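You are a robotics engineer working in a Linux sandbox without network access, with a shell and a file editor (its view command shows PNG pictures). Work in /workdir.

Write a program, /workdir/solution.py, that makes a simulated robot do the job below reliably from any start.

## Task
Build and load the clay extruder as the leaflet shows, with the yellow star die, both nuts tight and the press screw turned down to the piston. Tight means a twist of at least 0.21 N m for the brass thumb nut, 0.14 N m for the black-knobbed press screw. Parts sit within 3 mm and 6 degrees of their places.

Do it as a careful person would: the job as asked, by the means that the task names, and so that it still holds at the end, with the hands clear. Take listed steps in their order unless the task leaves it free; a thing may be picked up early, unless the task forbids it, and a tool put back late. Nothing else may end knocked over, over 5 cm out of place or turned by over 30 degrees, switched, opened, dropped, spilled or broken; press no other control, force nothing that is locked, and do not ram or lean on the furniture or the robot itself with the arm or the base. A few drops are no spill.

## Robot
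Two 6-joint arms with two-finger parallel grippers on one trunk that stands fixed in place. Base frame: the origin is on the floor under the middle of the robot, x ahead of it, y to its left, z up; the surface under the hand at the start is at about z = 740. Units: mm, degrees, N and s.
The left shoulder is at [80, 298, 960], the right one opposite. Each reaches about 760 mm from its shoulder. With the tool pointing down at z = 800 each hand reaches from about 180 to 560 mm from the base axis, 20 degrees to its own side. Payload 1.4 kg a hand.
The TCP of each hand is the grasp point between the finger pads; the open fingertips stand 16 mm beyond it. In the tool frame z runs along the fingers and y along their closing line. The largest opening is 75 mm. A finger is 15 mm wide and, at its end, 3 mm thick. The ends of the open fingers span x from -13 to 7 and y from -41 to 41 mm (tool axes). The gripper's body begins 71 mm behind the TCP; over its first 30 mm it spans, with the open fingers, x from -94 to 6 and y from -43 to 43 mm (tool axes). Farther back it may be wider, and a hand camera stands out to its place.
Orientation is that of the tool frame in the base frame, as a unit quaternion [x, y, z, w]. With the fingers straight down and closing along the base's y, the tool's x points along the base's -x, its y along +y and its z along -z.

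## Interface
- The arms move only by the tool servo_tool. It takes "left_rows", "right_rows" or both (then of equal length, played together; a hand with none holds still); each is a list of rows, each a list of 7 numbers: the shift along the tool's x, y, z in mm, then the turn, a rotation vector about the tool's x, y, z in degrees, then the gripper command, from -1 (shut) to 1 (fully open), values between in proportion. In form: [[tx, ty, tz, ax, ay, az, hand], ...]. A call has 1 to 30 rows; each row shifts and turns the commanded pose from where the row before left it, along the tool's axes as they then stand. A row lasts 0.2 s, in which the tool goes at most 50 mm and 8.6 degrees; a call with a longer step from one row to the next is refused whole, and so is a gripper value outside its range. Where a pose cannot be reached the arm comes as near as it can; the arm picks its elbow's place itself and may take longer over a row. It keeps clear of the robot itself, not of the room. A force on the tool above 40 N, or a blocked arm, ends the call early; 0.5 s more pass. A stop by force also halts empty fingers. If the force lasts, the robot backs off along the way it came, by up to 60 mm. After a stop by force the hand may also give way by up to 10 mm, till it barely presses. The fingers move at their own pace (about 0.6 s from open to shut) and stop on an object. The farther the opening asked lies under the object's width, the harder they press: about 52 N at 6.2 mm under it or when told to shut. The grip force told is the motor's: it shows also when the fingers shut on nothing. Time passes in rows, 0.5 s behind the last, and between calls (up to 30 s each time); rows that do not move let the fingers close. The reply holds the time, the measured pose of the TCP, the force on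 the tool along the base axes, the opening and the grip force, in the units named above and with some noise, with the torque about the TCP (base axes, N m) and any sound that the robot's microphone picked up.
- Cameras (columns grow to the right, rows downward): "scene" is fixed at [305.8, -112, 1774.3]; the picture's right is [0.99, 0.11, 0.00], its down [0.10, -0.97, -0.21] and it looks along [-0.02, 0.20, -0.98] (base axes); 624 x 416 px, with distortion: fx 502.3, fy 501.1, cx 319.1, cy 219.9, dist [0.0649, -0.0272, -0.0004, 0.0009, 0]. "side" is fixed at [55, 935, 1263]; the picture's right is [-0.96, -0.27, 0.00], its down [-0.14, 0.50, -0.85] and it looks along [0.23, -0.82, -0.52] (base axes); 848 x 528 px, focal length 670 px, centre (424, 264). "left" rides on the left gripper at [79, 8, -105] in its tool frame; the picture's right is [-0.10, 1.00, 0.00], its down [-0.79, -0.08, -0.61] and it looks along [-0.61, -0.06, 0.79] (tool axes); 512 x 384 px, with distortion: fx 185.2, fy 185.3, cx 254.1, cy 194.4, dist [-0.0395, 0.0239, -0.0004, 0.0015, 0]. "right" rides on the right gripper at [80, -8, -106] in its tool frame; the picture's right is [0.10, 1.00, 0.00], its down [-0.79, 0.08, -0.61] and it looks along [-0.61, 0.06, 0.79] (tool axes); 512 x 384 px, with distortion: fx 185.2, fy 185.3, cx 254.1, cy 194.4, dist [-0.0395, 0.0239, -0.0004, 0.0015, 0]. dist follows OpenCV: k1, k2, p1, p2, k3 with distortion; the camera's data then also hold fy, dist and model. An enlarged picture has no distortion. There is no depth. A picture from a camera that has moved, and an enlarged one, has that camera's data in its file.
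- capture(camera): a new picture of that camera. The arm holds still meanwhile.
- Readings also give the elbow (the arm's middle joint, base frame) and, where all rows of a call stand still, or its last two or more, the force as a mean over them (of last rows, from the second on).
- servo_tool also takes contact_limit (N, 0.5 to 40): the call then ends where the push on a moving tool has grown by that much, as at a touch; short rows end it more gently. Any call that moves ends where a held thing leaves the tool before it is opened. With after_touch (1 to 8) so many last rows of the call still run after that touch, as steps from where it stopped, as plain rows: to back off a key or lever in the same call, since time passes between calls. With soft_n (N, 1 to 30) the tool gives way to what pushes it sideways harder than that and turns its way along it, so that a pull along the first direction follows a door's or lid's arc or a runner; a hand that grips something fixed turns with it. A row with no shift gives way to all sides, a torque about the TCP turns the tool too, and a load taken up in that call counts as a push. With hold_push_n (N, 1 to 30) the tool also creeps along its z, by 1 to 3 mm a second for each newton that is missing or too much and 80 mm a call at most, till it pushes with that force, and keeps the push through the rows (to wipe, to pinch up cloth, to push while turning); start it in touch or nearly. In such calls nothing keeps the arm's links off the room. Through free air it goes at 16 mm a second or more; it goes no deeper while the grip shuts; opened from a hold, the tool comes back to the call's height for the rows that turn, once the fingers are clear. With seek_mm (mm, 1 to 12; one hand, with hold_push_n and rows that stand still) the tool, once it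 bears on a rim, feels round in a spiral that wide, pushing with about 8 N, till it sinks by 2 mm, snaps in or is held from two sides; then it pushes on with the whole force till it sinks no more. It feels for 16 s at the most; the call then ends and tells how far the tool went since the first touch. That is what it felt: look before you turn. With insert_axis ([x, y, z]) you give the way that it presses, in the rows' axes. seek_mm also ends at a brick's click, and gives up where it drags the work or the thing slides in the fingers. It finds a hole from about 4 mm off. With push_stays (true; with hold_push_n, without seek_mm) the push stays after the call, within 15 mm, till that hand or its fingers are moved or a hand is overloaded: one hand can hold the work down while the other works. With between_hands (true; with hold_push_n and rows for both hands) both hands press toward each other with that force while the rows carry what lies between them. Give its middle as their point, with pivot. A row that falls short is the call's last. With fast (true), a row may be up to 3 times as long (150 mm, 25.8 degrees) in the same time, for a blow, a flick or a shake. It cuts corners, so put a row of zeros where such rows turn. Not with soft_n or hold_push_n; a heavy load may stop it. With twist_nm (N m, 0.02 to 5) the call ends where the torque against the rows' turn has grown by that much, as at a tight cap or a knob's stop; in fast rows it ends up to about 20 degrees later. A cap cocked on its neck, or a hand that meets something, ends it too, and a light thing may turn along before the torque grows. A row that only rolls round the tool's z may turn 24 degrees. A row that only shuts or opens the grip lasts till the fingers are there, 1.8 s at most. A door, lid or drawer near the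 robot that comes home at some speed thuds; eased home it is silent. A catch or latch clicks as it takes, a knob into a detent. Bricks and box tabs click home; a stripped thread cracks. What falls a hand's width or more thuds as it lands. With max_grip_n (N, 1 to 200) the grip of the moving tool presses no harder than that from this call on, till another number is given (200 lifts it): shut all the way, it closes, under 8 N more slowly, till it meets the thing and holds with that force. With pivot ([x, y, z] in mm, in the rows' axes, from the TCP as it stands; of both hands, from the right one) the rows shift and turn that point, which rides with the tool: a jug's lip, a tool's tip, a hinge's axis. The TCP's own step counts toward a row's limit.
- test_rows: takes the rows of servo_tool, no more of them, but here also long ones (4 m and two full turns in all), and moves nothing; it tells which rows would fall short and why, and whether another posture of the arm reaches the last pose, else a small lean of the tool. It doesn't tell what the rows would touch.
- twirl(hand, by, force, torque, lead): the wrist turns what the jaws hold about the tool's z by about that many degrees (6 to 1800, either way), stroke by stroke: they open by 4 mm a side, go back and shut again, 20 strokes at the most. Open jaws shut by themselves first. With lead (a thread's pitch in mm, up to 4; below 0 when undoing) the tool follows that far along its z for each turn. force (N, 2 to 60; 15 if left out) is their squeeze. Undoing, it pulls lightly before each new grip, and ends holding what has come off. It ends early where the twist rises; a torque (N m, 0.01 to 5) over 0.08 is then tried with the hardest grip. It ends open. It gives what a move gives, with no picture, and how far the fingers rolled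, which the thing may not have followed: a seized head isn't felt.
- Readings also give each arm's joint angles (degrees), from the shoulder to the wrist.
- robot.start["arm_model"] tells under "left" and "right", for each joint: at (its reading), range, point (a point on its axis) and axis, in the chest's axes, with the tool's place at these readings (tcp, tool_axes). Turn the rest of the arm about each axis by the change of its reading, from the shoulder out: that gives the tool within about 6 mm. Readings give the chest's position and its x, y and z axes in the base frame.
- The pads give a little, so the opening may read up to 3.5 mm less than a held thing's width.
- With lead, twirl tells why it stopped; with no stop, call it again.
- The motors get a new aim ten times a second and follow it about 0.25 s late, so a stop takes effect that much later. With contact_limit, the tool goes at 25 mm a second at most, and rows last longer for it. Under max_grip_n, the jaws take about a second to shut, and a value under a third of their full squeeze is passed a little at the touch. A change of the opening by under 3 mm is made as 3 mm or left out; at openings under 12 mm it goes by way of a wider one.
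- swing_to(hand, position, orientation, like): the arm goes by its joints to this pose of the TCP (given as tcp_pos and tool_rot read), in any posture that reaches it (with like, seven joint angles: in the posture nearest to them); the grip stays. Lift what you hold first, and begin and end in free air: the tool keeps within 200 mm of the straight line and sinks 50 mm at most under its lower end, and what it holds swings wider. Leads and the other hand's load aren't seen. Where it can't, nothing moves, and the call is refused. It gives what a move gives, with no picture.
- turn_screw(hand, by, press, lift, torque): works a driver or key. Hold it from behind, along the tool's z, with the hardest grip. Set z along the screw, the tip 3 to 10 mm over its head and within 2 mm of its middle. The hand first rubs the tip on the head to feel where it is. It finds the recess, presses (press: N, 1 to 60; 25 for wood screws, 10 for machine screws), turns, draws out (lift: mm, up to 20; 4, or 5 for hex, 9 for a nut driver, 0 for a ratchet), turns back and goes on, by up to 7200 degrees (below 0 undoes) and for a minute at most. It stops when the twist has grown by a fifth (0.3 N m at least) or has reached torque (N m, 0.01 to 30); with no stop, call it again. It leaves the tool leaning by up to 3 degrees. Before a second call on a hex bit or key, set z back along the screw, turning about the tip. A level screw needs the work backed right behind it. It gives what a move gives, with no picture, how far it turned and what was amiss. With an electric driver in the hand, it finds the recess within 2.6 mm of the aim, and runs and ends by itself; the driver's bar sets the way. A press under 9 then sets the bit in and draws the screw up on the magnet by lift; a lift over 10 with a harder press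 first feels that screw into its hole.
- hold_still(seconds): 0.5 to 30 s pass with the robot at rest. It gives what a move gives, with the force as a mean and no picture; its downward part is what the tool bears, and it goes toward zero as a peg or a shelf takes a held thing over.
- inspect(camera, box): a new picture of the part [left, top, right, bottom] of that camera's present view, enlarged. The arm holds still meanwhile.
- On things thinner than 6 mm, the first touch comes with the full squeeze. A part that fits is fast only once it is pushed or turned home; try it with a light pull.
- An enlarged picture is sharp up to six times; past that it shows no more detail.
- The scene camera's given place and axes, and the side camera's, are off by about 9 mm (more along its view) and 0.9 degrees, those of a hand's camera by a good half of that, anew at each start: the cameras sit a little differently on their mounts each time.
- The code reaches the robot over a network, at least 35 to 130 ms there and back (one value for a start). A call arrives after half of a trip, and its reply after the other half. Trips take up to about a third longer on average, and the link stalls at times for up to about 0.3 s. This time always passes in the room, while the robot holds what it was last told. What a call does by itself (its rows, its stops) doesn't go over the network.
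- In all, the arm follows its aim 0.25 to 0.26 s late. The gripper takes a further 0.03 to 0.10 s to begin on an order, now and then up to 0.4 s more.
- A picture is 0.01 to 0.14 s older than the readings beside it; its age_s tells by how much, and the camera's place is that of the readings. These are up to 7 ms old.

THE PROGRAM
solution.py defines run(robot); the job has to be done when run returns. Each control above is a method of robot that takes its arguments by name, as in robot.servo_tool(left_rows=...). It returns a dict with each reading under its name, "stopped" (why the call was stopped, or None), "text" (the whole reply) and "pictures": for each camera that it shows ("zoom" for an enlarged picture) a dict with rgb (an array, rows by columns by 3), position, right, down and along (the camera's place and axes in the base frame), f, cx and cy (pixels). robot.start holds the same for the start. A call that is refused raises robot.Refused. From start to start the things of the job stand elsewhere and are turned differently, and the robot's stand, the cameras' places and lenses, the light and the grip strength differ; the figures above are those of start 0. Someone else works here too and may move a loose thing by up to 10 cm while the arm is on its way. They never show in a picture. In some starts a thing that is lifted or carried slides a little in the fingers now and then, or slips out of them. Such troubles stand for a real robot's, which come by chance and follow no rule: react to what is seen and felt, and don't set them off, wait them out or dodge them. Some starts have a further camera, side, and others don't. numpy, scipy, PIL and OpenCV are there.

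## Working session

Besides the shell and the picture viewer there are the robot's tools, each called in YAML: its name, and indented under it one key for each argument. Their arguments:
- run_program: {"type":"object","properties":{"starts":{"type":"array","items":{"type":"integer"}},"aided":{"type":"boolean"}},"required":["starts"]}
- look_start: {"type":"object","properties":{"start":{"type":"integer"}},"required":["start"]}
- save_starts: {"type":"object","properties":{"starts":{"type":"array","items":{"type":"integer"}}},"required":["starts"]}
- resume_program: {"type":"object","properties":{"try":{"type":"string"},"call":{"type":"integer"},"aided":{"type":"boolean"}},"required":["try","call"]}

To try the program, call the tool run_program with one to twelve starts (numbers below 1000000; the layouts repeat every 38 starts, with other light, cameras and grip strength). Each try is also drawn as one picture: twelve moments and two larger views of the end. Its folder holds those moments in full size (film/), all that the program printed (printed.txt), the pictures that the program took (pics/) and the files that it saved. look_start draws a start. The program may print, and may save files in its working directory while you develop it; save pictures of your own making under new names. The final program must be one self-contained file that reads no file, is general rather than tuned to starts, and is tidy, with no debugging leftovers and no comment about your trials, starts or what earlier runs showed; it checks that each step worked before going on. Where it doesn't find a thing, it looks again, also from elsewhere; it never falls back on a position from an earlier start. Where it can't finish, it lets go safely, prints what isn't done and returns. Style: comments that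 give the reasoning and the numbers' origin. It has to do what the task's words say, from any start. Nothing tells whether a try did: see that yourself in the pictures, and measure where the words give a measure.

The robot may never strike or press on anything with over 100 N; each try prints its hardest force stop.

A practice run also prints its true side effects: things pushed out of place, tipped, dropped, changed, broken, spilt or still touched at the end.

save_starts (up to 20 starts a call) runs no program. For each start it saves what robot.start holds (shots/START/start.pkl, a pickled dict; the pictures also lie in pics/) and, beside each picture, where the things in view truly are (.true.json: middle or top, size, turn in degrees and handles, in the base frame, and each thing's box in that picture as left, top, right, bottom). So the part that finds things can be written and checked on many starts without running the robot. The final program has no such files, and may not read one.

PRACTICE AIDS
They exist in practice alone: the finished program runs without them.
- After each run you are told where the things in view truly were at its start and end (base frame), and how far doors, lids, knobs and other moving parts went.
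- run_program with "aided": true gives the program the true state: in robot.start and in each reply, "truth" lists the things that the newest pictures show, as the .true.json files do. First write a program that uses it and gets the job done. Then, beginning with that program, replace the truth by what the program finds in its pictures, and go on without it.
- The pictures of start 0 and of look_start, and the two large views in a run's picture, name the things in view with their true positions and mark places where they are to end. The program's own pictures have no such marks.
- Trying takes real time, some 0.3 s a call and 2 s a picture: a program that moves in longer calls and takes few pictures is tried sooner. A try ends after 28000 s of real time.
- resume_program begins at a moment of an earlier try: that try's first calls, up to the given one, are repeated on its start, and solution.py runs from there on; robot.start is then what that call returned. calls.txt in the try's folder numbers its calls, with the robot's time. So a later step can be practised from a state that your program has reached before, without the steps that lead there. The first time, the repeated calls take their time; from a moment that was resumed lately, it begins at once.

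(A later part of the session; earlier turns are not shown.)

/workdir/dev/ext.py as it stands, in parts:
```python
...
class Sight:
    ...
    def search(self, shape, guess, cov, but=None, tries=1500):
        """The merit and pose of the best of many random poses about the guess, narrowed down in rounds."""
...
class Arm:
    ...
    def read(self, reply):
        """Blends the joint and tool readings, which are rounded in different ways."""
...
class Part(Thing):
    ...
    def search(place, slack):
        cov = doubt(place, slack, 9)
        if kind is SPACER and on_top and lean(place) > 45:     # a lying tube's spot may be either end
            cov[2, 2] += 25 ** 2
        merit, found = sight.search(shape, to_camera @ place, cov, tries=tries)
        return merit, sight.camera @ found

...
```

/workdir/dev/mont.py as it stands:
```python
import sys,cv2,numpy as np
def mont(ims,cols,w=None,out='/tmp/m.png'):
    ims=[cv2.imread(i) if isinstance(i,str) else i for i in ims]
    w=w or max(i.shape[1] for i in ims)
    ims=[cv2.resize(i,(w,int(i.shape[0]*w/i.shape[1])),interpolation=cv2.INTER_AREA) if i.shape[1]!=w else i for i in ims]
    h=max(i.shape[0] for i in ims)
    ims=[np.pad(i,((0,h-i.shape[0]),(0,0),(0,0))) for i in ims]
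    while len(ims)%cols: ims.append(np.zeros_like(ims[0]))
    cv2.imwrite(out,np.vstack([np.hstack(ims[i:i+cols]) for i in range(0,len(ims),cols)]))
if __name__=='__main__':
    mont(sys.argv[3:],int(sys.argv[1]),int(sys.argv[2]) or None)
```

run_program:
  starts: [0,1,2,3,5,7,10,11,14,15,16,18]

```text
start 0: the program ran to its end; ended at 1610 s after 1014 calls; force stops 0; side effects: none; picture: runs/028_start0/film.png
truly, at the start (base frame, mm): white catch tile middle [243.0, 205.0, 758.0], turned -90.0 degrees; silver die holder middle [262.0, 478.0, 758.0], turned 166.0 degrees; yellow star die middle [477.0, 147.0, 758.0], turned -162.0 degrees; aluminium barrel middle [343.0, 285.0, 782.0], turned -90.0 degrees; terracotta clay slug middle [258.0, 340.0, 772.0], turned -169.0 degrees; black piston middle [421.0, 391.0, 764.0], turned -174.0 degrees; steel spacer tube middle [438.0, 280.0, 789.0], turned -90.0 degrees; steel spacer tube middle [438.0, 350.0, 789.0], turned -90.0 degrees; red yoke middle [354.0, -65.0, 759.0], turned 97.0 degrees; brass thumb nut middle [291.0, -203.0, 759.0], turned 71.0 degrees; brass thumb nut middle [465.0, -135.0, 759.0], turned -75.0 degrees; black-knobbed press screw middle [529.0, -16.0, 755.0], turned -2.0 degrees; green strip die middle [238.0, -35.0, 758.0], turned -90.0 degrees; blue coil die middle [238.0, 125.0, 758.0], turned -90.0 degrees; extruder parts board middle [338.0, 120.0, 761.0], turned -90.0 degrees; red extruder stand middle [383.0, 120.0, 827.0], turned -90.0 degrees
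truly, at the end (base frame, mm): white catch tile middle [382.0, 123.0, 767.0], turned 0.0 degrees; silver die holder middle [382.0, 123.0, 800.0], turned 90.0 degrees; yellow star die middle [383.0, 122.0, 808.0], turned -177.0 degrees; aluminium barrel middle [382.0, 122.0, 836.0], turned -165.0 degrees; terracotta clay slug middle [381.0, 122.0, 835.0], turned 116.0 degrees; black piston middle [382.0, 122.0, 867.0], turned 95.0 degrees; steel spacer tube middle [383.0, 179.0, 843.0], turned -105.0 degrees; steel spacer tube middle [382.0, 65.0, 843.0], turned -142.0 degrees; red yoke middle [383.0, 122.0, 888.0], turned 90.0 degrees; brass thumb nut middle [382.0, 65.0, 898.0], turned 97.0 degrees; brass thumb nut middle [382.0, 179.0, 898.0], turned -44.0 degrees; black-knobbed press screw middle [383.0, 122.0, 915.0], turned -3.0 degrees
Setback with the die holder: the die holder is not where it was.
Setback with the yoke: the yoke jams.

start 1: the program ran to its end; ended at 1771 s after 1041 calls; force stops 0; side effects: none; picture: runs/028_start1/film.png
truly, at the start (base frame, mm): white catch tile middle [320.0, 128.0, 758.0], turned -124.0 degrees; silver die holder middle [379.0, 319.0, 758.0], turned 34.0 degrees; yellow star die middle [351.0, -54.0, 758.0], turned -113.0 degrees; aluminium barrel middle [479.0, 199.0, 782.0], turned 176.0 degrees; terracotta clay slug middle [430.0, 431.0, 760.0], turned 108.0 degrees; black piston middle [520.0, 329.0, 764.0], turned -56.0 degrees; steel spacer tube middle [538.0, 180.0, 789.0], turned -90.0 degrees; steel spacer tube middle [538.0, 250.0, 789.0], turned -90.0 degrees; red yoke middle [423.0, -195.0, 759.0], turned -90.0 degrees; brass thumb nut middle [364.0, -371.0, 750.0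], turned 150.0 degrees; brass thumb nut middle [321.0, -306.0, 759.0], turned -148.0 degrees; black-knobbed press screw middle [612.0, -67.0, 755.0], turned 13.0 degrees; green strip die middle [338.0, -135.0, 758.0], turned -90.0 degrees; blue coil die middle [338.0, 25.0, 758.0], turned -90.0 degrees; extruder parts board middle [438.0, 20.0, 761.0], turned -90.0 degrees; red extruder stand middle [483.0, 20.0, 827.0], turned -90.0 degrees
truly, at the end (base frame, mm): white catch tile middle [482.0, 20.0, 767.0], turned 179.0 degrees; silver die holder middle [482.0, 20.0, 800.0], turned -91.0 degrees; yellow star die middle [481.0, 21.0, 808.0], turned -71.0 degrees; aluminium barrel middle [481.0, 20.0, 836.0], turned 131.0 degrees; terracotta clay slug middle [480.0, 20.0, 835.0], turned 61.0 degrees; black piston middle [481.0, 20.0, 867.0], turned -87.0 degrees; steel spacer tube middle [483.0, 77.0, 843.0], turned -102.0 degrees; steel spacer tube middle [481.0, -37.0, 843.0], turned -135.0 degrees; red yoke middle [482.0, 20.0, 888.0], turned -91.0 degrees; brass thumb nut middle [481.0, -37.0, 898.0], turned -135.0 degrees; brass thumb nut middle [483.0, 77.0, 898.0], turned -161.0 degrees; black-knobbed press screw middle [482.0, 20.0, 915.0], turned 63.0 degrees
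Setback with the die holder: the die holder is not where it was.
Setback with the press screw: the press screw does not catch its thread.
Setback with the press screw: the press screw does not catch its thread.
Setback with the press screw: the press screw does not catch its thread.
Setback with the press screw: the press screw does not catch its thread.
Setback with the press screw: something is in the right hand's way.

start 2: the program ran to its end; ended at 1534 s after 905 calls; force stops 0; side effects: none; picture: runs/028_start2/film.png
truly, at the start (base frame, mm): white catch tile middle [326.0, 220.0, 758.0], turned -178.0 degrees; silver die holder middle [318.0, 410.0, 758.0], turned 109.0 degrees; yellow star die middle [338.0, 45.0, 758.0], turned -90.0 degrees; aluminium barrel middle [443.0, 285.0, 782.0], turned -90.0 degrees; terracotta clay slug middle [572.0, 452.0, 772.0], turned 71.0 degrees; black piston middle [418.0, 406.0, 764.0], turned -176.0 degrees; steel spacer tube middle [538.0, 280.0, 789.0], turned -90.0 degrees; steel spacer tube middle [538.0, 350.0, 789.0], turned -90.0 degrees; red yoke middle [409.0, -56.0, 759.0], turned -77.0 degrees; brass thumb nut middle [309.0, -259.0, 759.0], turned -141.0 degrees; brass thumb nut middle [303.0, -125.0, 759.0], turned 165.0 degrees; black-knobbed press screw middle [493.0, -118.0, 767.0], turned 98.0 degrees; green strip die middle [338.0, -35.0, 758.0], turned -90.0 degrees; blue coil die middle [338.0, 125.0, 758.0], turned -90.0 degrees; extruder parts board middle [438.0, 120.0, 761.0], turned -90.0 degrees; red extruder stand middle [483.0, 120.0, 827.0], turned -90.0 degrees
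truly, at the end (base frame, mm): white catch tile middle [482.0, 121.0, 767.0], turned 180.0 degrees; silver die holder middle [481.0, 121.0, 800.0], turned -90.0 degrees; yellow star die middle [481.0, 122.0, 808.0], turned -45.0 degrees; aluminium barrel middle [482.0, 122.0, 836.0], turned -165.0 degrees; terracotta clay slug middle [481.0, 123.0, 835.0], turned 51.0 degrees; black piston middle [482.0, 122.0, 867.0], turned 139.0 degrees; steel spacer tube middle [483.0, 178.0, 843.0], turned -115.0 degrees; steel spacer tube middle [482.0, 64.0, 843.0], turned -121.0 degrees; red yoke middle [481.0, 121.0, 888.0], turned -90.0 degrees; brass thumb nut middle [482.0, 64.0, 898.0], turned -107.0 degrees; brass thumb nut middle [482.0, 178.0, 898.0], turned -154.0 degrees; black-knobbed press screw middle [481.0, 121.0, 915.0], turned -147.0 degrees
Setback with the white tile: the white tile jams.
Setback with the clay slug: the left arm was stopped: stopped in row 5 (left hand): the held thing left the tool; the commanded pose is now the measured one.

start 3: the program ran to its end; ended at 871 s after 654 calls; force stops 0; side effects: none; picture: runs/028_start3/film.png
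truly, at the start (base frame, mm): white catch tile middle [299.0, -2.0, 758.0], turned -83.0 degrees; silver die holder middle [315.0, 461.0, 757.0], turned -107.0 degrees; yellow star die middle [536.0, 51.0, 758.0], turned -40.0 degrees; aluminium barrel middle [291.0, 218.0, 782.0], turned 130.0 degrees; terracotta clay slug middle [441.0, 339.0, 772.0], turned -52.0 degrees; black piston middle [564.0, 324.0, 752.0], turned 10.0 degrees; steel spacer tube middle [488.0, 230.0, 789.0], turned -90.0 degrees; steel spacer tube middle [488.0, 300.0, 789.0], turned -90.0 degrees; red yoke middle [348.0, -128.0, 759.0], turned -89.0 degrees; brass thumb nut middle [473.0, -239.0, 759.0], turned 45.0 degrees; brass thumb nut middle [319.0, -295.0, 759.0], turned -9.0 degrees; black-knobbed press screw middle [471.0, -68.0, 767.0], turned 165.0 degrees; green strip die middle [288.0, -85.0, 758.0], turned -90.0 degrees; blue coil die middle [288.0, 75.0, 758.0], turned -90.0 degrees; extruder parts board middle [388.0, 70.0, 761.0], turned -90.0 degrees; red extruder stand middle [433.0, 70.0, 827.0], turned -90.0 degrees
truly, at the end (base frame, mm): white catch tile middle [433.0, 71.0, 767.0], turned 0.0 degrees; silver die holder middle [433.0, 70.0, 800.0], turned 90.0 degrees; yellow star die middle [426.0, 70.0, 810.0], turned -30.0 degrees; aluminium barrel middle [291.0, 218.0, 782.0], turned 130.0 degrees; terracotta clay slug middle [441.0, 339.0, 772.0], turned -52.0 degrees; black piston middle [564.0, 324.0, 752.0], turned 10.0 degrees; steel spacer tube middle [488.0, 230.0, 789.0], turned -90.0 degrees; steel spacer tube middle [488.0, 300.0, 789.0], turned -90.0 degrees; red yoke middle [348.0, -128.0, 759.0], turned -89.0 degrees; brass thumb nut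 middle [473.0, -239.0, 759.0], turned 45.0 degrees; brass thumb nut middle [319.0, -295.0, 759.0], turned -9.0 degrees; black-knobbed press screw middle [471.0, -70.0, 767.0], turned -176.0 degrees
Setback with the yellow star die: the yellow star die slipped out of the fingers.
Setback with the yellow star die: the yellow star die is not to be seen.
Setback with the yellow star die: the yellow star die is not to be seen.
Setback with the yellow star die: the yellow star die is not to be seen.
Setback with the yellow star die: the yellow star die is not to be seen.
Setback with the yellow star die: the yellow star die is not to be seen.
Setback with the yellow star die: the yellow star die is not to be seen.
Not done: yellow star die, barrel, clay slug, piston, spacer, spacer, yoke, thumb nut, thumb nut, press screw

start 5: the program ran to its end; ended at 1662 s after 964 calls; force stops 0; side effects: none; picture: runs/028_start5/film.png
truly, at the start (base frame, mm): white catch tile middle [378.0, 155.0, 758.0], turned 1.0 degrees; silver die holder middle [377.0, 359.0, 758.0], turned 140.0 degrees; yellow star die middle [411.0, -5.0, 758.0], turned 28.0 degrees; aluminium barrel middle [449.0, 237.0, 782.0], turned 89.0 degrees; terracotta clay slug middle [495.0, 389.0, 772.0], turned 52.0 degrees; black piston middle [490.0, 489.0, 752.0], turned -173.0 degrees; steel spacer tube middle [588.0, 230.0, 789.0], turned -90.0 degrees; steel spacer tube middle [588.0, 300.0, 789.0], turned -90.0 degrees; red yoke middle [505.0, -114.0, 759.0], turned 93.0 degrees; brass thumb nut middle [566.0, -242.0, 759.0], turned 137.0 degrees; brass thumb nut middle [621.0, -193.0, 759.0], turned -83.0 degrees; black-knobbed press screw middle [607.0, -64.0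, 767.0], turned -85.0 degrees; green strip die middle [388.0, -85.0, 758.0], turned -90.0 degrees; blue coil die middle [388.0, 75.0, 758.0], turned -90.0 degrees; extruder parts board middle [488.0, 70.0, 761.0], turned -90.0 degrees; red extruder stand middle [533.0, 70.0, 827.0], turned -90.0 degrees
truly, at the end (base frame, mm): white catch tile middle [535.0, 71.0, 767.0], turned 0.0 degrees; silver die holder middle [535.0, 71.0, 800.0], turned 90.0 degrees; yellow star die middle [534.0, 70.0, 808.0], turned 75.0 degrees; aluminium barrel middle [534.0, 70.0, 836.0], turned 104.0 degrees; terracotta clay slug middle [535.0, 71.0, 835.0], turned 10.0 degrees; black piston middle [534.0, 70.0, 867.0], turned 128.0 degrees; steel spacer tube middle [535.0, 128.0, 843.0], turned -105.0 degrees; steel spacer tube middle [535.0, 14.0, 843.0], turned -121.0 degrees; red yoke middle [535.0, 71.0, 888.0], turned -90.0 degrees; brass thumb nut middle [535.0, 14.0, 898.0], turned 136.0 degrees; brass thumb nut middle [535.0, 128.0, 898.0], turned -57.0 degrees; black-knobbed press screw middle [535.0, 71.0, 915.0], turned -163.0 degrees
Setback with the yoke: the left hand is caught.

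start 7: the program ran to its end; ended at 1227 s after 770 calls; force stops 0; side effects: ex screw is still touched; picture: runs/028_start7/film.png
truly, at the start (base frame, mm): white catch tile middle [393.0, 155.0, 758.0], turned -90.0 degrees; silver die holder middle [398.0, 327.0, 758.0], turned -111.0 degrees; yellow star die middle [388.0, -5.0, 758.0], turned -90.0 degrees; aluminium barrel middle [520.0, 246.0, 782.0], turned 107.0 degrees; terracotta clay slug middle [387.0, 492.0, 759.0], turned 4.0 degrees; black piston middle [615.0, 406.0, 764.0], turned -115.0 degrees; steel spacer tube middle [588.0, 230.0, 789.0], turned -90.0 degrees; steel spacer tube middle [588.0, 300.0, 789.0], turned -90.0 degrees; red yoke middle [453.0, -150.0, 759.0], turned 87.0 degrees; brass thumb nut middle [388.0, -170.0, 759.0], turned -90.0 degrees; brass thumb nut middle [545.0, -250.0, 759.0], turned -36.0 degrees; black-knobbed press screw middle [631.0, -141.0, 767.0], turned 92.0 degrees; green strip die middle [388.0, -85.0, 758.0], turned -90.0 degrees
truly, at the end (base frame, mm): white catch tile middle [531.0, 71.0, 767.0], turned -91.0 degrees; silver die holder middle [531.0, 71.0, 800.0], turned 90.0 degrees; yellow star die middle [530.0, 72.0, 808.0], turned -45.0 degrees; aluminium barrel middle [530.0, 72.0, 836.0], turned 106.0 degrees; terracotta clay slug middle [530.0, 72.0, 835.0], turned -72.0 degrees; black piston middle [530.0, 71.0, 867.0], turned -160.0 degrees; steel spacer tube middle [531.0, 127.0, 843.0], turned -85.0 degrees; steel spacer tube middle [531.0, 13.0, 843.0], turned -120.0 degrees; red yoke middle [532.0, 71.0, 888.0], turned 90.0 degrees; brass thumb nut middle [531.0, 128.0, 898.0], turned -42.0 degrees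; brass thumb nut middle [531.0, 14.0, 898.0], turned -37.0 degrees; black-knobbed press screw middle [679.0, -130.0, 800.0], turned -50.0 degrees; red extruder stand middle [531.0, 71.0, 827.0], turned -90.0 degrees; extruder leaflet middle [823.0, 86.0, 873.0], turned -102.0 degrees; extruder parts board middle [488.0, 70.0, 761.0], turned -90.0 degrees; green strip die middle [388.0, -85.0, 758.0], turned -90.0 degrees
Setback with the thumb nut: something is in the left hand's way.
Setback with the thumb nut: something is in the left hand's way.
Setback with the press screw: no free way was found.
Setback with the press screw: a pose is out of reach.
Setback with the press screw: a pose is out of reach.
Setback with the press screw: a pose is out of reach.
Setback with the press screw: a pose is out of reach.
Setback with the press screw: a pose is out of reach.
Setback with the press screw: a pose is out of reach.
Setback while clearing the hands: a pose is out of reach.
Setback while clearing the hands: a pose is out of reach.
Setback while clearing the hands: a pose is out of reach.
Not done: press screw

start 10: the program ran to its end; ended at 1448 s after 837 calls; force stops 0; side effects: none; picture: runs/028_start10/film.png
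truly, at the start (base frame, mm): white catch tile middle [321.0, 55.0, 758.0], turned 150.0 degrees; silver die holder middle [291.0, 224.0, 758.0], turned -113.0 degrees; yellow star die middle [524.0, -164.0, 758.0], turned -58.0 degrees; aluminium barrel middle [393.0, 135.0, 782.0], turned -90.0 degrees; terracotta clay slug middle [456.0, 307.0, 772.0], turned 106.0 degrees; black piston middle [550.0, 257.0, 759.0], turned 21.0 degrees; steel spacer tube middle [488.0, 130.0, 789.0], turned -90.0 degrees; steel spacer tube middle [488.0, 200.0, 789.0], turned -90.0 degrees; red yoke middle [373.0, -245.0, 759.0], turned -90.0 degrees; brass thumb nut middle [301.0, -281.0, 759.0], turned 86.0 degrees; brass thumb nut middle [320.0, -346.0, 759.0], turned -126.0 degrees; black-knobbed press screw middle [429.0, -159.0, 767.0], turned 146.0 degrees; green strip die middle [288.0, -185.0, 758.0], turned -90.0 degrees; blue coil die middle [288.0, -25.0, 758.0], turned -90.0 degrees; extruder parts board middle [388.0, -30.0, 761.0], turned -90.0 degrees; red extruder stand middle [433.0, -30.0, 827.0], turned -90.0 degrees
truly, at the end (base frame, mm): white catch tile middle [435.0, -31.0, 767.0], turned 90.0 degrees; silver die holder middle [434.0, -31.0, 800.0], turned -90.0 degrees; yellow star die middle [433.0, -30.0, 808.0], turned -76.0 degrees; aluminium barrel middle [433.0, -29.0, 836.0], turned -120.0 degrees; terracotta clay slug middle [433.0, -29.0, 835.0], turned 60.0 degrees; black piston middle [433.0, -29.0, 867.0], turned -27.0 degrees; steel spacer tube middle [435.0, 27.0, 843.0], turned -98.0 degrees; steel spacer tube middle [434.0, -87.0, 843.0], turned -117.0 degrees; red yoke middle [435.0, -31.0, 888.0], turned -90.0 degrees; brass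 thumb nut middle [434.0, 27.0, 898.0], turned 82.0 degrees; brass thumb nut middle [434.0, -87.0, 898.0], turned -86.0 degrees; black-knobbed press screw middle [435.0, -31.0, 915.0], turned -117.0 degrees

start 11: the program ran to its end; ended at 190 s after 141 calls; force stops 0; side effects: none; picture: runs/028_start11/film.png
truly, at the start (base frame, mm): white catch tile middle [376.0, 158.0, 758.0], turned 167.0 degrees; silver die holder middle [417.0, 456.0, 757.0], turned 9.0 degrees; yellow star die middle [531.0, -73.0, 758.0], turned 25.0 degrees; aluminium barrel middle [443.0, 235.0, 782.0], turned -90.0 degrees; terracotta clay slug middle [400.0, 323.0, 772.0], turned -169.0 degrees; black piston middle [555.0, 373.0, 764.0], turned 84.0 degrees; steel spacer tube middle [538.0, 230.0, 789.0], turned -90.0 degrees; steel spacer tube middle [538.0, 300.0, 789.0], turned -90.0 degrees; red yoke middle [423.0, -145.0, 759.0], turned -90.0 degrees; brass thumb nut middle [345.0, -289.0, 759.0], turned -121.0 degrees; brass thumb nut middle [516.0, -207.0, 759.0], turned 144.0 degrees; black-knobbed press screw middle [572.0, 129.0, 767.0], turned -122.0 degrees; green strip die middle [338.0, -85.0, 758.0], turned -90.0 degrees; blue coil die middle [338.0, 75.0, 758.0], turned -90.0 degrees; extruder parts board middle [438.0, 70.0, 761.0], turned -90.0 degrees; red extruder stand middle [483.0, 70.0, 827.0], turned -90.0 degrees
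truly, at the end (base frame, mm): white catch tile middle [483.0, 70.0, 767.0], turned 180.0 degrees; silver die holder middle [569.0, 17.0, 770.0], turned -123.0 degrees; yellow star die middle [531.0, -73.0, 758.0], turned 25.0 degrees; aluminium barrel middle [443.0, 235.0, 782.0], turned -90.0 degrees; terracotta clay slug middle [400.0, 323.0, 772.0], turned -169.0 degrees; black piston middle [555.0, 373.0, 764.0], turned 83.0 degrees; steel spacer tube middle [538.0, 230.0, 789.0], turned -90.0 degrees; steel spacer tube middle [538.0, 300.0, 789.0], turned -90.0 degrees; red yoke middle [423.0, -145.0, 759.0], turned -90.0 degrees; brass thumb nut middle [345.0, -289.0, 759.0], turned -121.0 degrees; brass thumb nut middle [516.0, -207.0, 759.0], turned 144.0 degrees; black-knobbed press screw middle [613.0, 72.0, 760.0], turned 106.0 degrees; red extruder stand middle [483.0, 70.0, 827.0], turned -90.0 degrees; extruder parts board middle [438.0, 70.0, 761.0], turned -90.0 degrees; extruder leaflet middle [756.0, 9.0, 873.0], turned -83.0 degrees; green strip die middle [338.0, -85.0, 758.0], turned -90.0 degrees
Setback with the die holder: the left arm was stopped: stopped in row 4 (left hand): the held thing left the tool; the commanded pose is now the measured one.
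Setback with the die holder: the die holder is not where it was.
Setback with the die holder: a pose is out of reach.
Setback with the die holder: a pose is out of reach.
Setback with the die holder: a pose is out of reach.
Setback with the die holder: a pose is out of reach.
Setback with the die holder: a pose is out of reach.
Setback while clearing the hands: a pose is out of reach.
Setback while clearing the hands: a pose is out of reach.
Setback while clearing the hands: a pose is out of reach.
Not done: die holder, yellow star die, barrel, clay slug, piston, spacer, spacer, yoke, thumb nut, thumb nut, press screw

start 14: the program ran to its end; ended at 1258 s after 833 calls; force stops 0; side effects: none; picture: runs/028_start14/film.png
truly, at the start (base frame, mm): white catch tile middle [407.0, 223.0, 758.0], turned -37.0 degrees; silver die holder middle [396.0, 386.0, 758.0], turned 105.0 degrees; yellow star die middle [424.0, 34.0, 758.0], turned -144.0 degrees; aluminium barrel middle [493.0, 285.0, 782.0], turned -90.0 degrees; terracotta clay slug middle [486.0, 546.0, 759.0], turned -175.0 degrees; black piston middle [664.0, 388.0, 752.0], turned -65.0 degrees; steel spacer tube middle [588.0, 280.0, 789.0], turned -90.0 degrees; steel spacer tube middle [588.0, 350.0, 789.0], turned -90.0 degrees; red yoke middle [473.0, -95.0, 759.0], turned -90.0 degrees; brass thumb nut middle [556.0, -156.0, 759.0], turned 55.0 degrees; brass thumb nut middle [421.0, -175.0, 759.0], turned 5.0 degrees; black-knobbed press screw middle [689.0, -94.0, 755.0], turned -100.0 degrees; green strip die middle [388.0, -35.0, 758.0], turned -90.0 degrees; blue coil die middle [388.0, 125.0, 758.0], turned -90.0 degrees; extruder parts board middle [488.0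, 120.0, 761.0], turned -90.0 degrees; red extruder stand middle [533.0, 120.0, 827.0], turned -90.0 degrees
truly, at the end (base frame, mm): white catch tile middle [531.0, 121.0, 767.0], turned -1.0 degrees; silver die holder middle [531.0, 121.0, 800.0], turned 89.0 degrees; yellow star die middle [530.0, 122.0, 808.0], turned -111.0 degrees; aluminium barrel middle [529.0, 122.0, 836.0], turned -94.0 degrees; terracotta clay slug middle [531.0, 123.0, 835.0], turned -140.0 degrees; black piston middle [529.0, 122.0, 867.0], turned -95.0 degrees; steel spacer tube middle [532.0, 178.0, 843.0], turned -106.0 degrees; steel spacer tube middle [531.0, 63.0, 843.0], turned -121.0 degrees; red yoke middle [531.0, 121.0, 888.0], turned -91.0 degrees; brass thumb nut middle [532.0, 178.0, 898.0], turned 35.0 degrees; brass thumb nut middle [530.0, 64.0, 898.0], turned 14.0 degrees; black-knobbed press screw middle [689.0, -94.0, 755.0], turned -100.0 degrees
Setback with the die holder: the die holder slid off its seat.
Setback with the barrel: the barrel is not where it was.
Setback with the clay slug: the clay slug slid off its seat.
Setback with the yoke: the yoke slid off its seat.
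Setback with the press screw: no grip takes the press screw to its place.
Setback with the press screw: no grip takes the press screw to its place.
Setback with the press screw: no grip takes the press screw to its place.
Setback with the press screw: no grip takes the press screw to its place.
Setback with the press screw: no grip takes the press screw to its place.
Setback with the press screw: no grip takes the press screw to its place.
Setback with the press screw: no grip takes the press screw to its place.
Not done: press screw

start 15: the program ran to its end; ended at 1609 s after 894 calls; force stops 0; side effects: none; picture: runs/028_start15/film.png
truly, at the start (base frame, mm): white catch tile middle [260.0, 88.0, 758.0], turned -89.0 degrees; silver die holder middle [275.0, 349.0, 758.0], turned -76.0 degrees; yellow star die middle [337.0, -61.0, 758.0], turned -62.0 degrees; aluminium barrel middle [355.0, 194.0, 782.0], turned -157.0 degrees; terracotta clay slug middle [377.0, 446.0, 760.0], turned -79.0 degrees; black piston middle [395.0, 377.0, 764.0], turned -130.0 degrees; steel spacer tube middle [488.0, 180.0, 789.0], turned -90.0 degrees; steel spacer tube middle [488.0, 250.0, 789.0], turned -90.0 degrees; red yoke middle [373.0, -195.0, 759.0], turned -90.0 degrees; brass thumb nut middle [312.0, -295.0, 759.0], turned 157.0 degrees; brass thumb nut middle [553.0, -234.0, 754.0], turned 96.0 degrees; black-knobbed press screw middle [472.0, -106.0, 767.0], turned 138.0 degrees; green strip die middle [288.0, -135.0, 758.0], turned -90.0 degrees; blue coil die middle [288.0, 25.0, 758.0], turned -90.0 degrees; red extruder stand middle [433.0, 20.0, 827.0], turned -90.0 degrees; extruder parts board middle [388.0, 20.0, 761.0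], turned -90.0 degrees
truly, at the end (base frame, mm): white catch tile middle [433.0, 20.0, 767.0], turned 0.0 degrees; silver die holder middle [432.0, 20.0, 800.0], turned -91.0 degrees; yellow star die middle [432.0, 21.0, 808.0], turned -16.0 degrees; aluminium barrel middle [431.0, 21.0, 836.0], turned 157.0 degrees; terracotta clay slug middle [431.0, 21.0, 835.0], turned -139.0 degrees; black piston middle [431.0, 21.0, 867.0], turned -175.0 degrees; steel spacer tube middle [433.0, 76.0, 843.0], turned -102.0 degrees; steel spacer tube middle [433.0, -38.0, 843.0], turned -135.0 degrees; red yoke middle [432.0, 19.0, 888.0], turned -91.0 degrees; brass thumb nut middle [432.0, -38.0, 898.0], turned -137.0 degrees; brass thumb nut middle [433.0, 76.0, 898.0], turned 65.0 degrees; black-knobbed press screw middle [432.0, 19.0, 915.0], turned -143.0 degrees

start 16: the program ran to its end; ended at 939 s after 655 calls; force stops 0; side effects: none; picture: runs/028_start16/film.png
truly, at the start (base frame, mm): white catch tile middle [393.0, 255.0, 758.0], turned -90.0 degrees; silver die holder middle [367.0, 379.0, 758.0], turned 64.0 degrees; yellow star die middle [359.0, 90.0, 758.0], turned 10.0 degrees; aluminium barrel middle [493.0, 335.0, 782.0], turned -90.0 degrees; terracotta clay slug middle [515.0, 480.0, 772.0], turned -160.0 degrees; black piston middle [459.0, 561.0, 759.0], turned 30.0 degrees; steel spacer tube middle [588.0, 330.0, 789.0], turned -90.0 degrees; steel spacer tube middle [588.0, 400.0, 789.0], turned -90.0 degrees; red yoke middle [454.0, -46.0, 759.0], turned -180.0 degrees; brass thumb nut middle [384.0, -224.0, 754.0], turned 3.0 degrees; brass thumb nut middle [491.0, -144.0, 759.0], turned -81.0 degrees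; black-knobbed press screw middle [458.0, 37.0, 767.0], turned -107.0 degrees; green strip die middle [388.0, 15.0, 758.0], turned -90.0 degrees; blue coil die middle [388.0, 175.0, 758.0], turned -90.0 degrees; extruder parts board middle [488.0, 170.0, 761.0], turned -90.0 degrees; red extruder stand middle [533.0, 170.0, 827.0], turned -90.0 degrees
truly, at the end (base frame, mm): white catch tile middle [533.0, 170.0, 767.0], turned -90.0 degrees; silver die holder middle [532.0, 170.0, 800.0], turned -90.0 degrees; yellow star die middle [532.0, 169.0, 808.0], turned 42.0 degrees; aluminium barrel middle [532.0, 169.0, 836.0], turned -149.0 degrees; terracotta clay slug middle [533.0, 168.0, 835.0], turned 155.0 degrees; black piston middle [532.0, 169.0, 867.0], turned -36.0 degrees; steel spacer tube middle [532.0, 227.0, 843.0], turned -90.0 degrees; steel spacer tube middle [532.0, 113.0, 843.0], turned -125.0 degrees; red yoke middle [532.0, 171.0, 888.0], turned 90.0 degrees; brass thumb nut middle [532.0, 113.0, 905.0], turned -167.0 degrees; brass thumb nut middle [532.0, 227.0, 898.0], turned -52.0 degrees; black-knobbed press screw middle [458.0, 37.0, 767.0], turned -107.0 degrees
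Setback with the spacer: the spacer slid off its seat.
Setback with the thumb nut: a pose is out of reach.
Setback with the thumb nut: a pose is out of reach.
Setback with the thumb nut: a pose is out of reach.
Setback with the thumb nut: a pose is out of reach.
Setback with the thumb nut: a pose is out of reach.
Setback with the thumb nut: a pose is out of reach.
Setback with the thumb nut: a pose is out of reach.
Not done: thumb nut, press screw

start 18: the program ran to its end; ended at 1587 s after 917 calls; force stops 0; side effects: none; picture: runs/028_start18/film.png
truly, at the start (base frame, mm): white catch tile middle [293.0, 255.0, 758.0], turned -90.0 degrees; silver die holder middle [287.0, 422.0, 758.0], turned -171.0 degrees; yellow star die middle [319.0, 86.0, 758.0], turned 139.0 degrees; aluminium barrel middle [393.0, 335.0, 782.0], turned -90.0 degrees; terracotta clay slug middle [372.0, 591.0, 759.0], turned 2.0 degrees; black piston middle [557.0, 459.0, 752.0], turned 165.0 degrees; steel spacer tube middle [488.0, 330.0, 789.0], turned -90.0 degrees; steel spacer tube middle [488.0, 400.0, 789.0], turned -90.0 degrees; red yoke middle [413.0, -15.0, 759.0], turned 94.0 degrees; brass thumb nut middle [294.0, -200.0, 759.0], turned -24.0 degrees; brass thumb nut middle [328.0, -108.0, 759.0], turned -53.0 degrees; black-knobbed press screw middle [534.0, 44.0, 760.0], turned 70.0 degrees; green strip die middle [288.0, 15.0, 758.0], turned -90.0 degrees; blue coil die middle [288.0, 175.0, 758.0], turned -90.0 degrees; extruder parts board middle [388.0, 170.0, 761.0], turned -90.0 degrees; red extruder stand middle [433.0, 170.0, 827.0], turned -90.0 degrees
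truly, at the end (base frame, mm): white catch tile middle [431.0, 172.0, 767.0], turned 0.0 degrees; silver die holder middle [431.0, 173.0, 800.0], turned 90.0 degrees; yellow star die middle [430.0, 174.0, 808.0], turned 168.0 degrees; aluminium barrel middle [430.0, 174.0, 836.0], turned -180.0 degrees; terracotta clay slug middle [431.0, 174.0, 835.0], turned -150.0 degrees; black piston middle [430.0, 173.0, 867.0], turned 135.0 degrees; steel spacer tube middle [431.0, 229.0, 843.0], turned -126.0 degrees; steel spacer tube middle [432.0, 116.0, 843.0], turned -126.0 degrees; red yoke middle [430.0, 173.0, 888.0], turned 90.0 degrees; brass thumb nut middle [431.0, 116.0, 898.0], turned -23.0 degrees; brass thumb nut middle [430.0, 230.0, 898.0], turned -11.0 degrees; black-knobbed press screw middle [430.0, 173.0, 915.0], turned 120.0 degrees
Setback with the yoke: the fingers missed the yoke.
Setback with the thumb nut: the thumb nut slid off its seat.
```

```bash
cd /workdir
cat > dev/lg.py <<'E'
"""lg.py run from to : log lines between call numbers; lg.py run : only headlines"""
import sys,re
L=open(f'/workdir/runs/{sys.argv[1]}/log.txt').read().split('\n')
def cl(l): return re.sub(r' +',' ',re.sub(r'^\[(\d+) (\d+)s \d+r\]',r'\1',l)).replace('[ ','[').replace(' ]',']').replace('np.float64','')[:int(sys.argv[4]) if len(sys.argv)>4 else 190]
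for l in L:
    m=re.match(r'\[(\d+) ',l)
    if len(sys.argv)>3:
        if not m or int(sys.argv[2])<=int(m[1])<=int(sys.argv[3]): 
            if l: print(cl(l))
    elif re.search('ROUTE|SETBACK|SOUND|placed|STROKES|Trace|Error',l): print(cl(l))
E
python3 dev/lg.py 028_start3; python3 dev/lg.py 028_start3 100 175
```

```text
63 ROUTE white tile left 4.36 50 [-2.59 0. 21.3 0. -15. 0.] [-2.59 0. 31.3] True
98 placed white tile 52.0 0.63 151.2 [-0.74 0.75 0.33 0.04 0.41 0.02]
102 ROUTE die holder left 3.26 58 [-1. 0. 18.95 0. -30. 0.] [0.46 1.82 60.83] True
139 placed die holder 70.6 0.68 392.8 [-0.22 -0.27 0.12 0.48 0.33 179.81]
142 ROUTE yellow star die left 4.9 46 [-5. 0. 22.95 0. -30. 0.] [-5.77 -1.55 73.25] True
149 ROUTE yellow star die left 5.67 46 [-6.09 0. 22.49 0. -37.5 0.] [-6.86 -1.55 72.79] True
159 SETBACK the yellow star die slipped out of the fingers
161 SOUND ['heard: thud']
243 SETBACK the yellow star die is not to be seen
325 SETBACK the yellow star die is not to be seen
407 SETBACK the yellow star die is not to be seen
489 SETBACK the yellow star die is not to be seen
571 SETBACK the yellow star die is not to be seen
653 SETBACK the yellow star die is not to be seen
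102 CHECKPOINT white tile
102 ROUTE die holder left 3.26 58 [-1. 0. 18.95 0. -30. 0.] [0.46 1.82 60.83] True
104 measure die holder 0.8 256.0 [-0.24 1.79 0.73] 7.56
107 settled 2 [-0.25 -1.63 1.05 -0.34 -0.68 -0.11]
110 settled 1 [0.4 0.03 -0.66 0.12 -0.44 -0.1]
111 gripped 58 57.6 [-0.04 -0.22 0.74 0.23 -0.41 0.03]
116 hand 57.6 0.58 0.58 [0.41 0.63 -0. 0.29 -0.11 -0.] foot [0.37 0.54 0.01]
118 stand 0.73 236.0 [-0.69 -1.56 0.58 -0.07 -0.06 -0.25]
118 seat [-0.69 -1.56 0.58 -0.07 -0.06 -0.25] off [0. 0.]
123 settled 5 [0.23 0.41 -0.99 0.04 0.31 -0.11]
124 press [0. 0. -6.5] [0 0 0] foot [-0.32 -0.26 -2.63] turn [0.23 0.48 0.05] [0.7 0.5 -1.3]
125 press [2.5 0. -1.] [0.6 0. -2.5] foot [0.9 -0.68 -6.11] turn [-0.39 -0.61 0.04] [-4.3 2. -2.9]
126 press [0. 0. -6.5] [0 0 0] foot [-0.69 -0.01 -7.88] turn [-0.11 -0.17 -0.05] [2.8 0.1 -0.6]
127 lower 110.42 [0. 0.] [0.5 0.73 111.76] [-0.4 -0.1 -1.7]
128 lower 95.76 [0. 0.] [0.19 0.11 97.98] [-0.4 0.3 -1.]
129 lower 81.98 [0. 0.] [-0.52 -0.03 84.26] [-0.1 0.4 -1.5]
130 lower 68.26 [0. 0.] [-0.35 0.11 70.68] [-0.4 -0.5 -2.]
131 lower 54.68 [0. 0.] [-0.96 0.14 55.97] [0.6 0.6 -1.4]
132 lower 42.0 [0. 0.] [1.38 -0.13 41.31] [1.2 -0.5 -0.9]
133 lower 42.0 [-0.7 0.06] [-0.4 -0.22 41.36] [1.4 -0.7 -1.8]
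139 stand 0.62 249.8 [-0.81 -1.53 0.3 0.02 0.03 -0.14]
139 placed die holder 70.6 0.68 392.8 [-0.22 -0.27 0.12 0.48 0.33 179.81]
142 CHECKPOINT die holder
142 ROUTE yellow star die left 4.9 46 [-5. 0. 22.95 0. -30. 0.] [-5.77 -1.55 73.25] True
144 measure yellow star die 0.42 100.5 [9.89 -1.49 -3.85] 15.06
149 ROUTE yellow star die left 5.67 46 [-6.09 0. 22.49 0. -37.5 0.] [-6.86 -1.55 72.79] True
151 measure yellow star die 0.38 98.4 [0.58 0.75 -0.19] 14.26
152 settled 0 [0.55 -0.11 -0.1 0.11 -0.22 -0.17]
154 settled 0 [0.72 1.02 -0.64 0.1 -0.2 -0.06]
155 gripped 46 41.2 [-0.7 0.7 1. 0. -0.22 0.06]
159 SETBACK the yellow star die slipped out of the fingers
161 SOUND ['heard: thud']
173 SURVEY [('yoke', array([-85., -198., 0.]), 0), ('barrel', array([-142., 148., 0.]), 0), ('spacer', array([55., 230., 0.]), 0), ('spacer', array([55., 160., 0.]), 1), ('clay slug', array(
```

View /workdir/runs/028_start10/film.png

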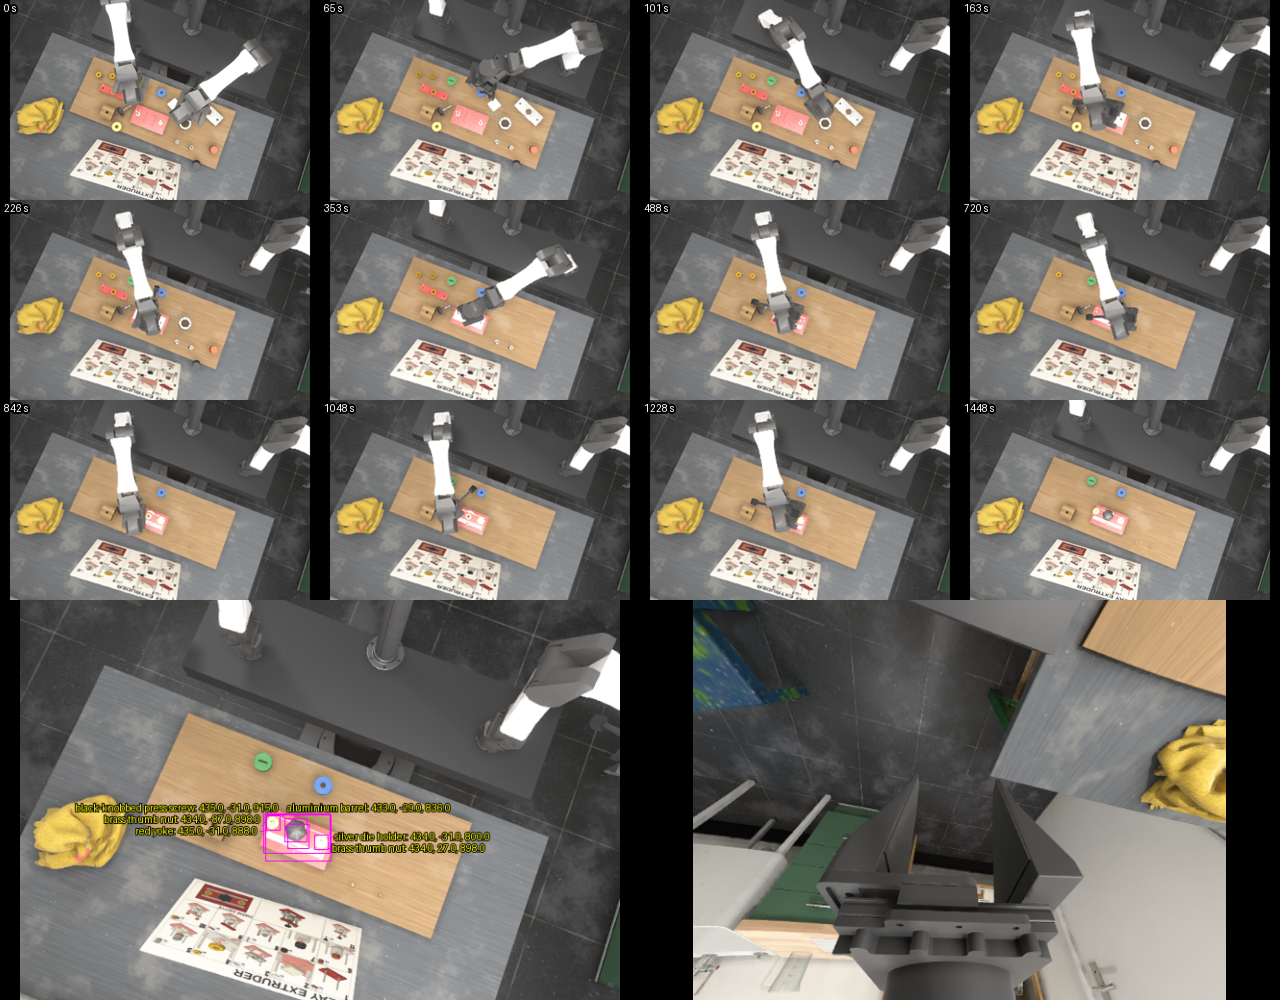

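```bash
cd /workdir && ls runs/028_start3/fits | grep -E '^01(4|5).*jpg'; python3 dev/mont.py 3 520 $(ls runs/028_start3/fits/014[4-9]*.jpg runs/028_start3/fits/015*.jpg); grep -h SURVEY runs/028_start3/log.txt | head -1 | tr -s ' ' | sed 's/array//g'
```

```text
0144_36_die.jpg
0144_37_die.jpg
0144_38_die.jpg
0151_39_die.jpg
0151_40_die.jpg
0151_41_die.jpg
0151_42_die.jpg
[14 8s 34r] SURVEY [('die holder', ([-118., 390., -2.]), 7), ('yoke', ([ -85., -198., 0.]), 0), ('barrel', ([-142., 148., 0.]), 0), ('spacer', ([ 55., 230., 0.]), 0), ('spacer', ([ 55., 160., 0.]), 1), ('white tile', ([-134., -72., 0.]), 1), ('clay slug', ([ 8., 269., 0.]), 0), ('yellow star die', ([102., -20., -0.]), 6), ('piston', ([131., 254., -12.]), 0), ('thumb nut', ([ 40., -309., 0.]), 0), ('thumb nut', ([-113., -364., 0.]), 0), ('press screw', ([ 6., -127., 4.]), 73)] 4
```

View /tmp/m.png

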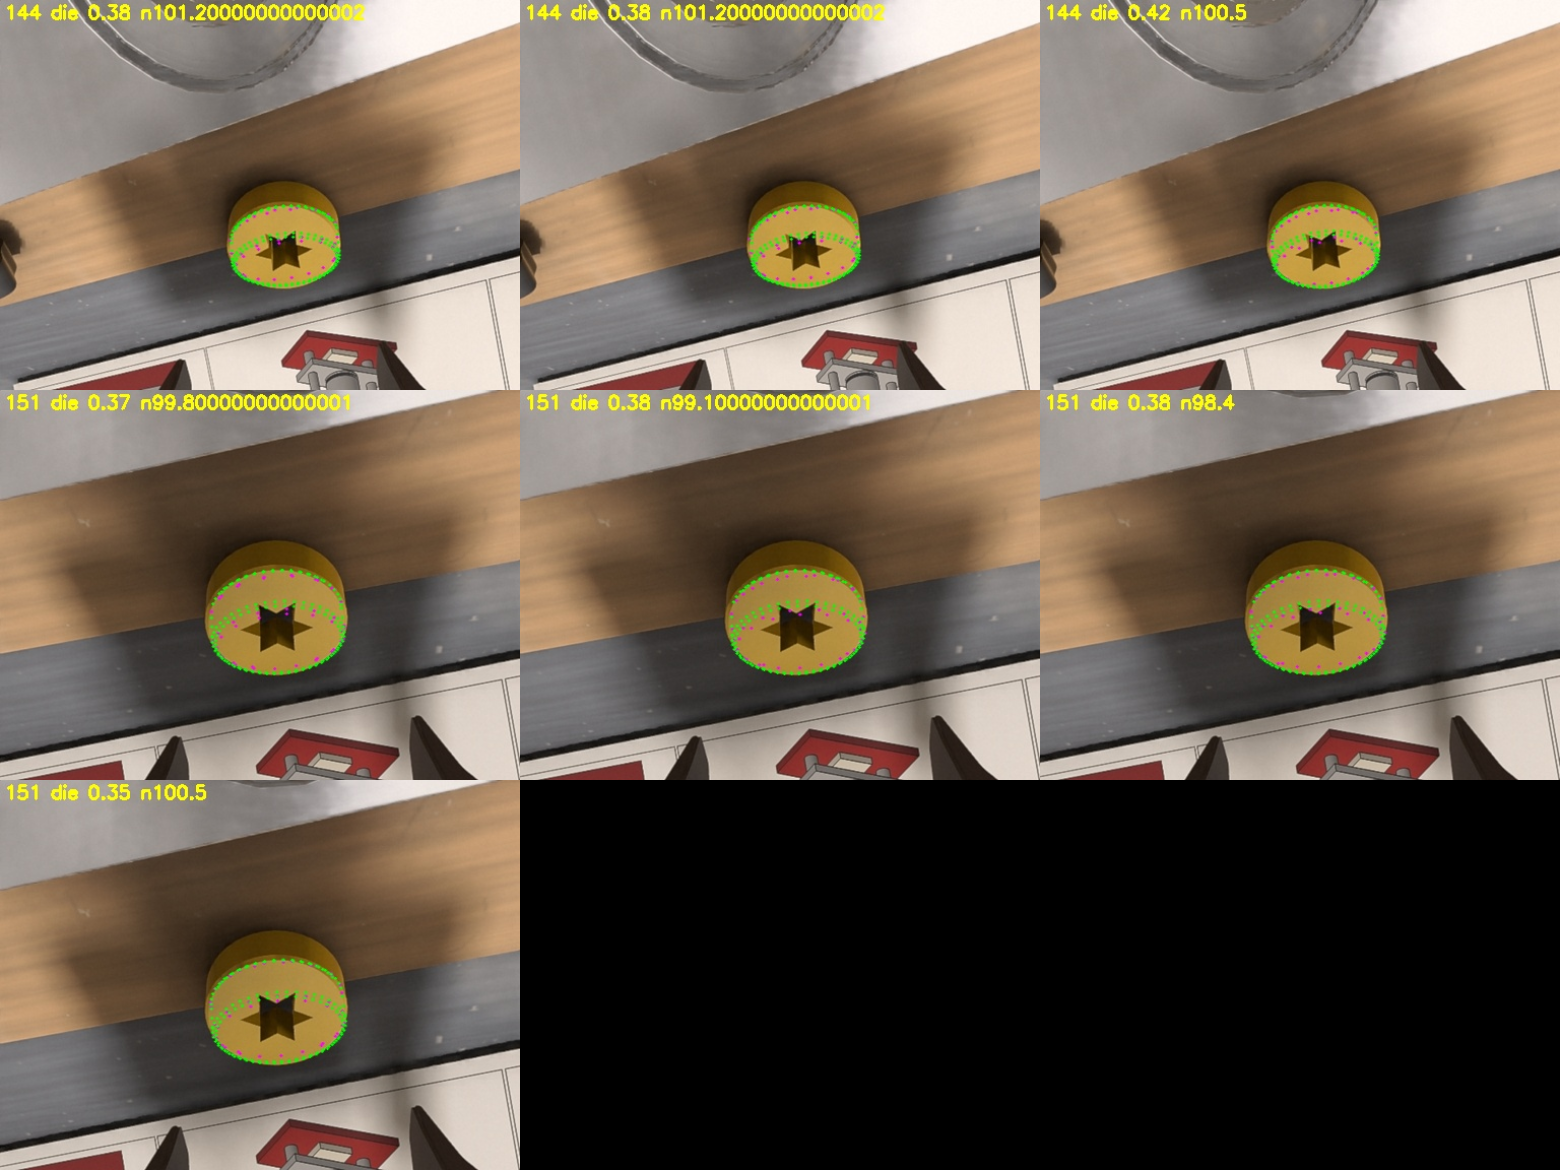

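```bash
cd /workdir && python3 dev/lg.py 028_start11; python3 dev/lg.py 028_start11 96 145 170;  grep -h SURVEY runs/028_start11/log.txt | tr -s ' ' | sed 's/array//g'
```

```text
63 ROUTE white tile left 4.31 50 [-2.59 0. 21.3 0. -15. 0.] [-2.59 0. 31.3] True
100 placed white tile 52.9 0.66 168.0 [-0.61 -0.02 0.28 -0.07 0.25 0.01]
104 ROUTE die holder left 3.24 58 [-1. 0. 18.95 0. -30. 0.] [-0.29 0.41 61.71] True
121 SETBACK the left arm was stopped: stopped in row 4 (left hand): the held thing left the tool; the commanded pose is now the measured one
124 SOUND ['heard: thud']
135 ROUTE die holder right 6.23 58 [-13. 0. 18.95 0. -30. 0.] [-160. 137. 18.95] False
137 SETBACK the die holder is not where it was
139 SETBACK a pose is out of reach
140 SETBACK a pose is out of reach
141 SETBACK a pose is out of reach
141 SETBACK a pose is out of reach
141 SETBACK a pose is out of reach
100 stand 0.73 352.3 [-0.31 -0.72 0.77 -0.12 0.02 -0.21]
100 placed white tile 52.9 0.66 168.0 [-0.61 -0.02 0.28 -0.07 0.25 0.01]
104 CHECKPOINT white tile
104 ROUTE die holder left 3.24 58 [-1. 0. 18.95 0. -30. 0.] [-0.29 0.41 61.71] True
106 measure die holder 0.81 256.0 [0.67 -1.82 1.37] 15.36
108 settled 1 [-0.91 1.14 -2.06 0.25 0.24 0.16]
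112 settled 1 [0.66 0.13 -0.93 -0.27 -0.38 0.02]
113 gripped 58 57.7 [-0.16 0.53 1. 0.19 -0.43 0.01]
118 hand 57.4 0.32 0.66 [2.88 0.19 3.62 0.12 -1.64 0.04] foot [2.37 0.16 3.85]
120 stand 0.71 206.0 [0.59 -1.4 0.7 -0.15 0. 0.05]
120 seat [0.59 -1.4 0.7 -0.15 0. 0.05] off [0. 0.]
121 SETBACK the left arm was stopped: stopped in row 4 (left hand): the held thing left the tool; the commanded pose is now the measured one
124 SOUND ['heard: thud']
135 SURVEY [('die holder', array([89., -50., 3.]), 13), ('yoke', array([-60., -215., 0.]), 0), ('barrel', array([-40., 165., 0.]), 0), ('spacer', array([55., 161., 0.]), 
135 ROUTE die holder right 6.23 58 [-13. 0. 18.95 0. -30. 0.] [-160. 137. 18.95] False
137 measure die holder 0.32 134.4 [-1.67 -0.89 -0.93] 164.6
137 SETBACK the die holder is not where it was
139 SETBACK a pose is out of reach
140 SETBACK a pose is out of reach
141 SETBACK a pose is out of reach
141 SETBACK a pose is out of reach
141 SETBACK a pose is out of reach
141 END
[14 8s 30r] SURVEY [('die holder', ([-66., 386., -2.]), 16), ('yoke', ([ -60., -215., 0.]), 0), ('barrel', ([-40., 165., 0.]), 0), ('spacer', ([ 55., 161., 0.]), 0), ('spacer', ([ 55., 231., 0.]), 0), ('white tile', ([-107., 88., 0.]), 0), ('clay slug', ([-84., 254., 0.]), 0), ('yellow star die', ([ 48., -143., 0.]), 0), ('piston', ([ 72., 304., 0.]), 0), ('thumb nut', ([ 33., -277., 0.]), 0), ('thumb nut', ([-139., -359., 0.]), 0), ('press screw', ([69., 32., 4.]), 75)] 4
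[135 169s 249r] SURVEY [('die holder', ([ 89., -50., 3.]), 13), ('yoke', ([ -60., -215., 0.]), 0), ('barrel', ([-40., 165., 0.]), 0), ('spacer', ([ 55., 161., 0.]), 0), ('spacer', ([ 55., 231., 0.]), 0), ('clay slug', ([-84., 254., 0.]), 0), ('yellow star die', ([ 48., -143., 0.]), 0), ('piston', ([ 72., 304., 0.]), 0), ('thumb nut', ([ 33., -277., 0.]), 0), ('thumb nut', ([-139., -359., 0.]), 0)] 4
```

```bash
cd /workdir && python3 dev/mont.py 3 520 $(ls runs/028_start11/fits/*.jpg | tail -6) && ls runs/028_start11/film | tail -3
```

```text
09_149s.png
10_169s.png
11_190s.png
```

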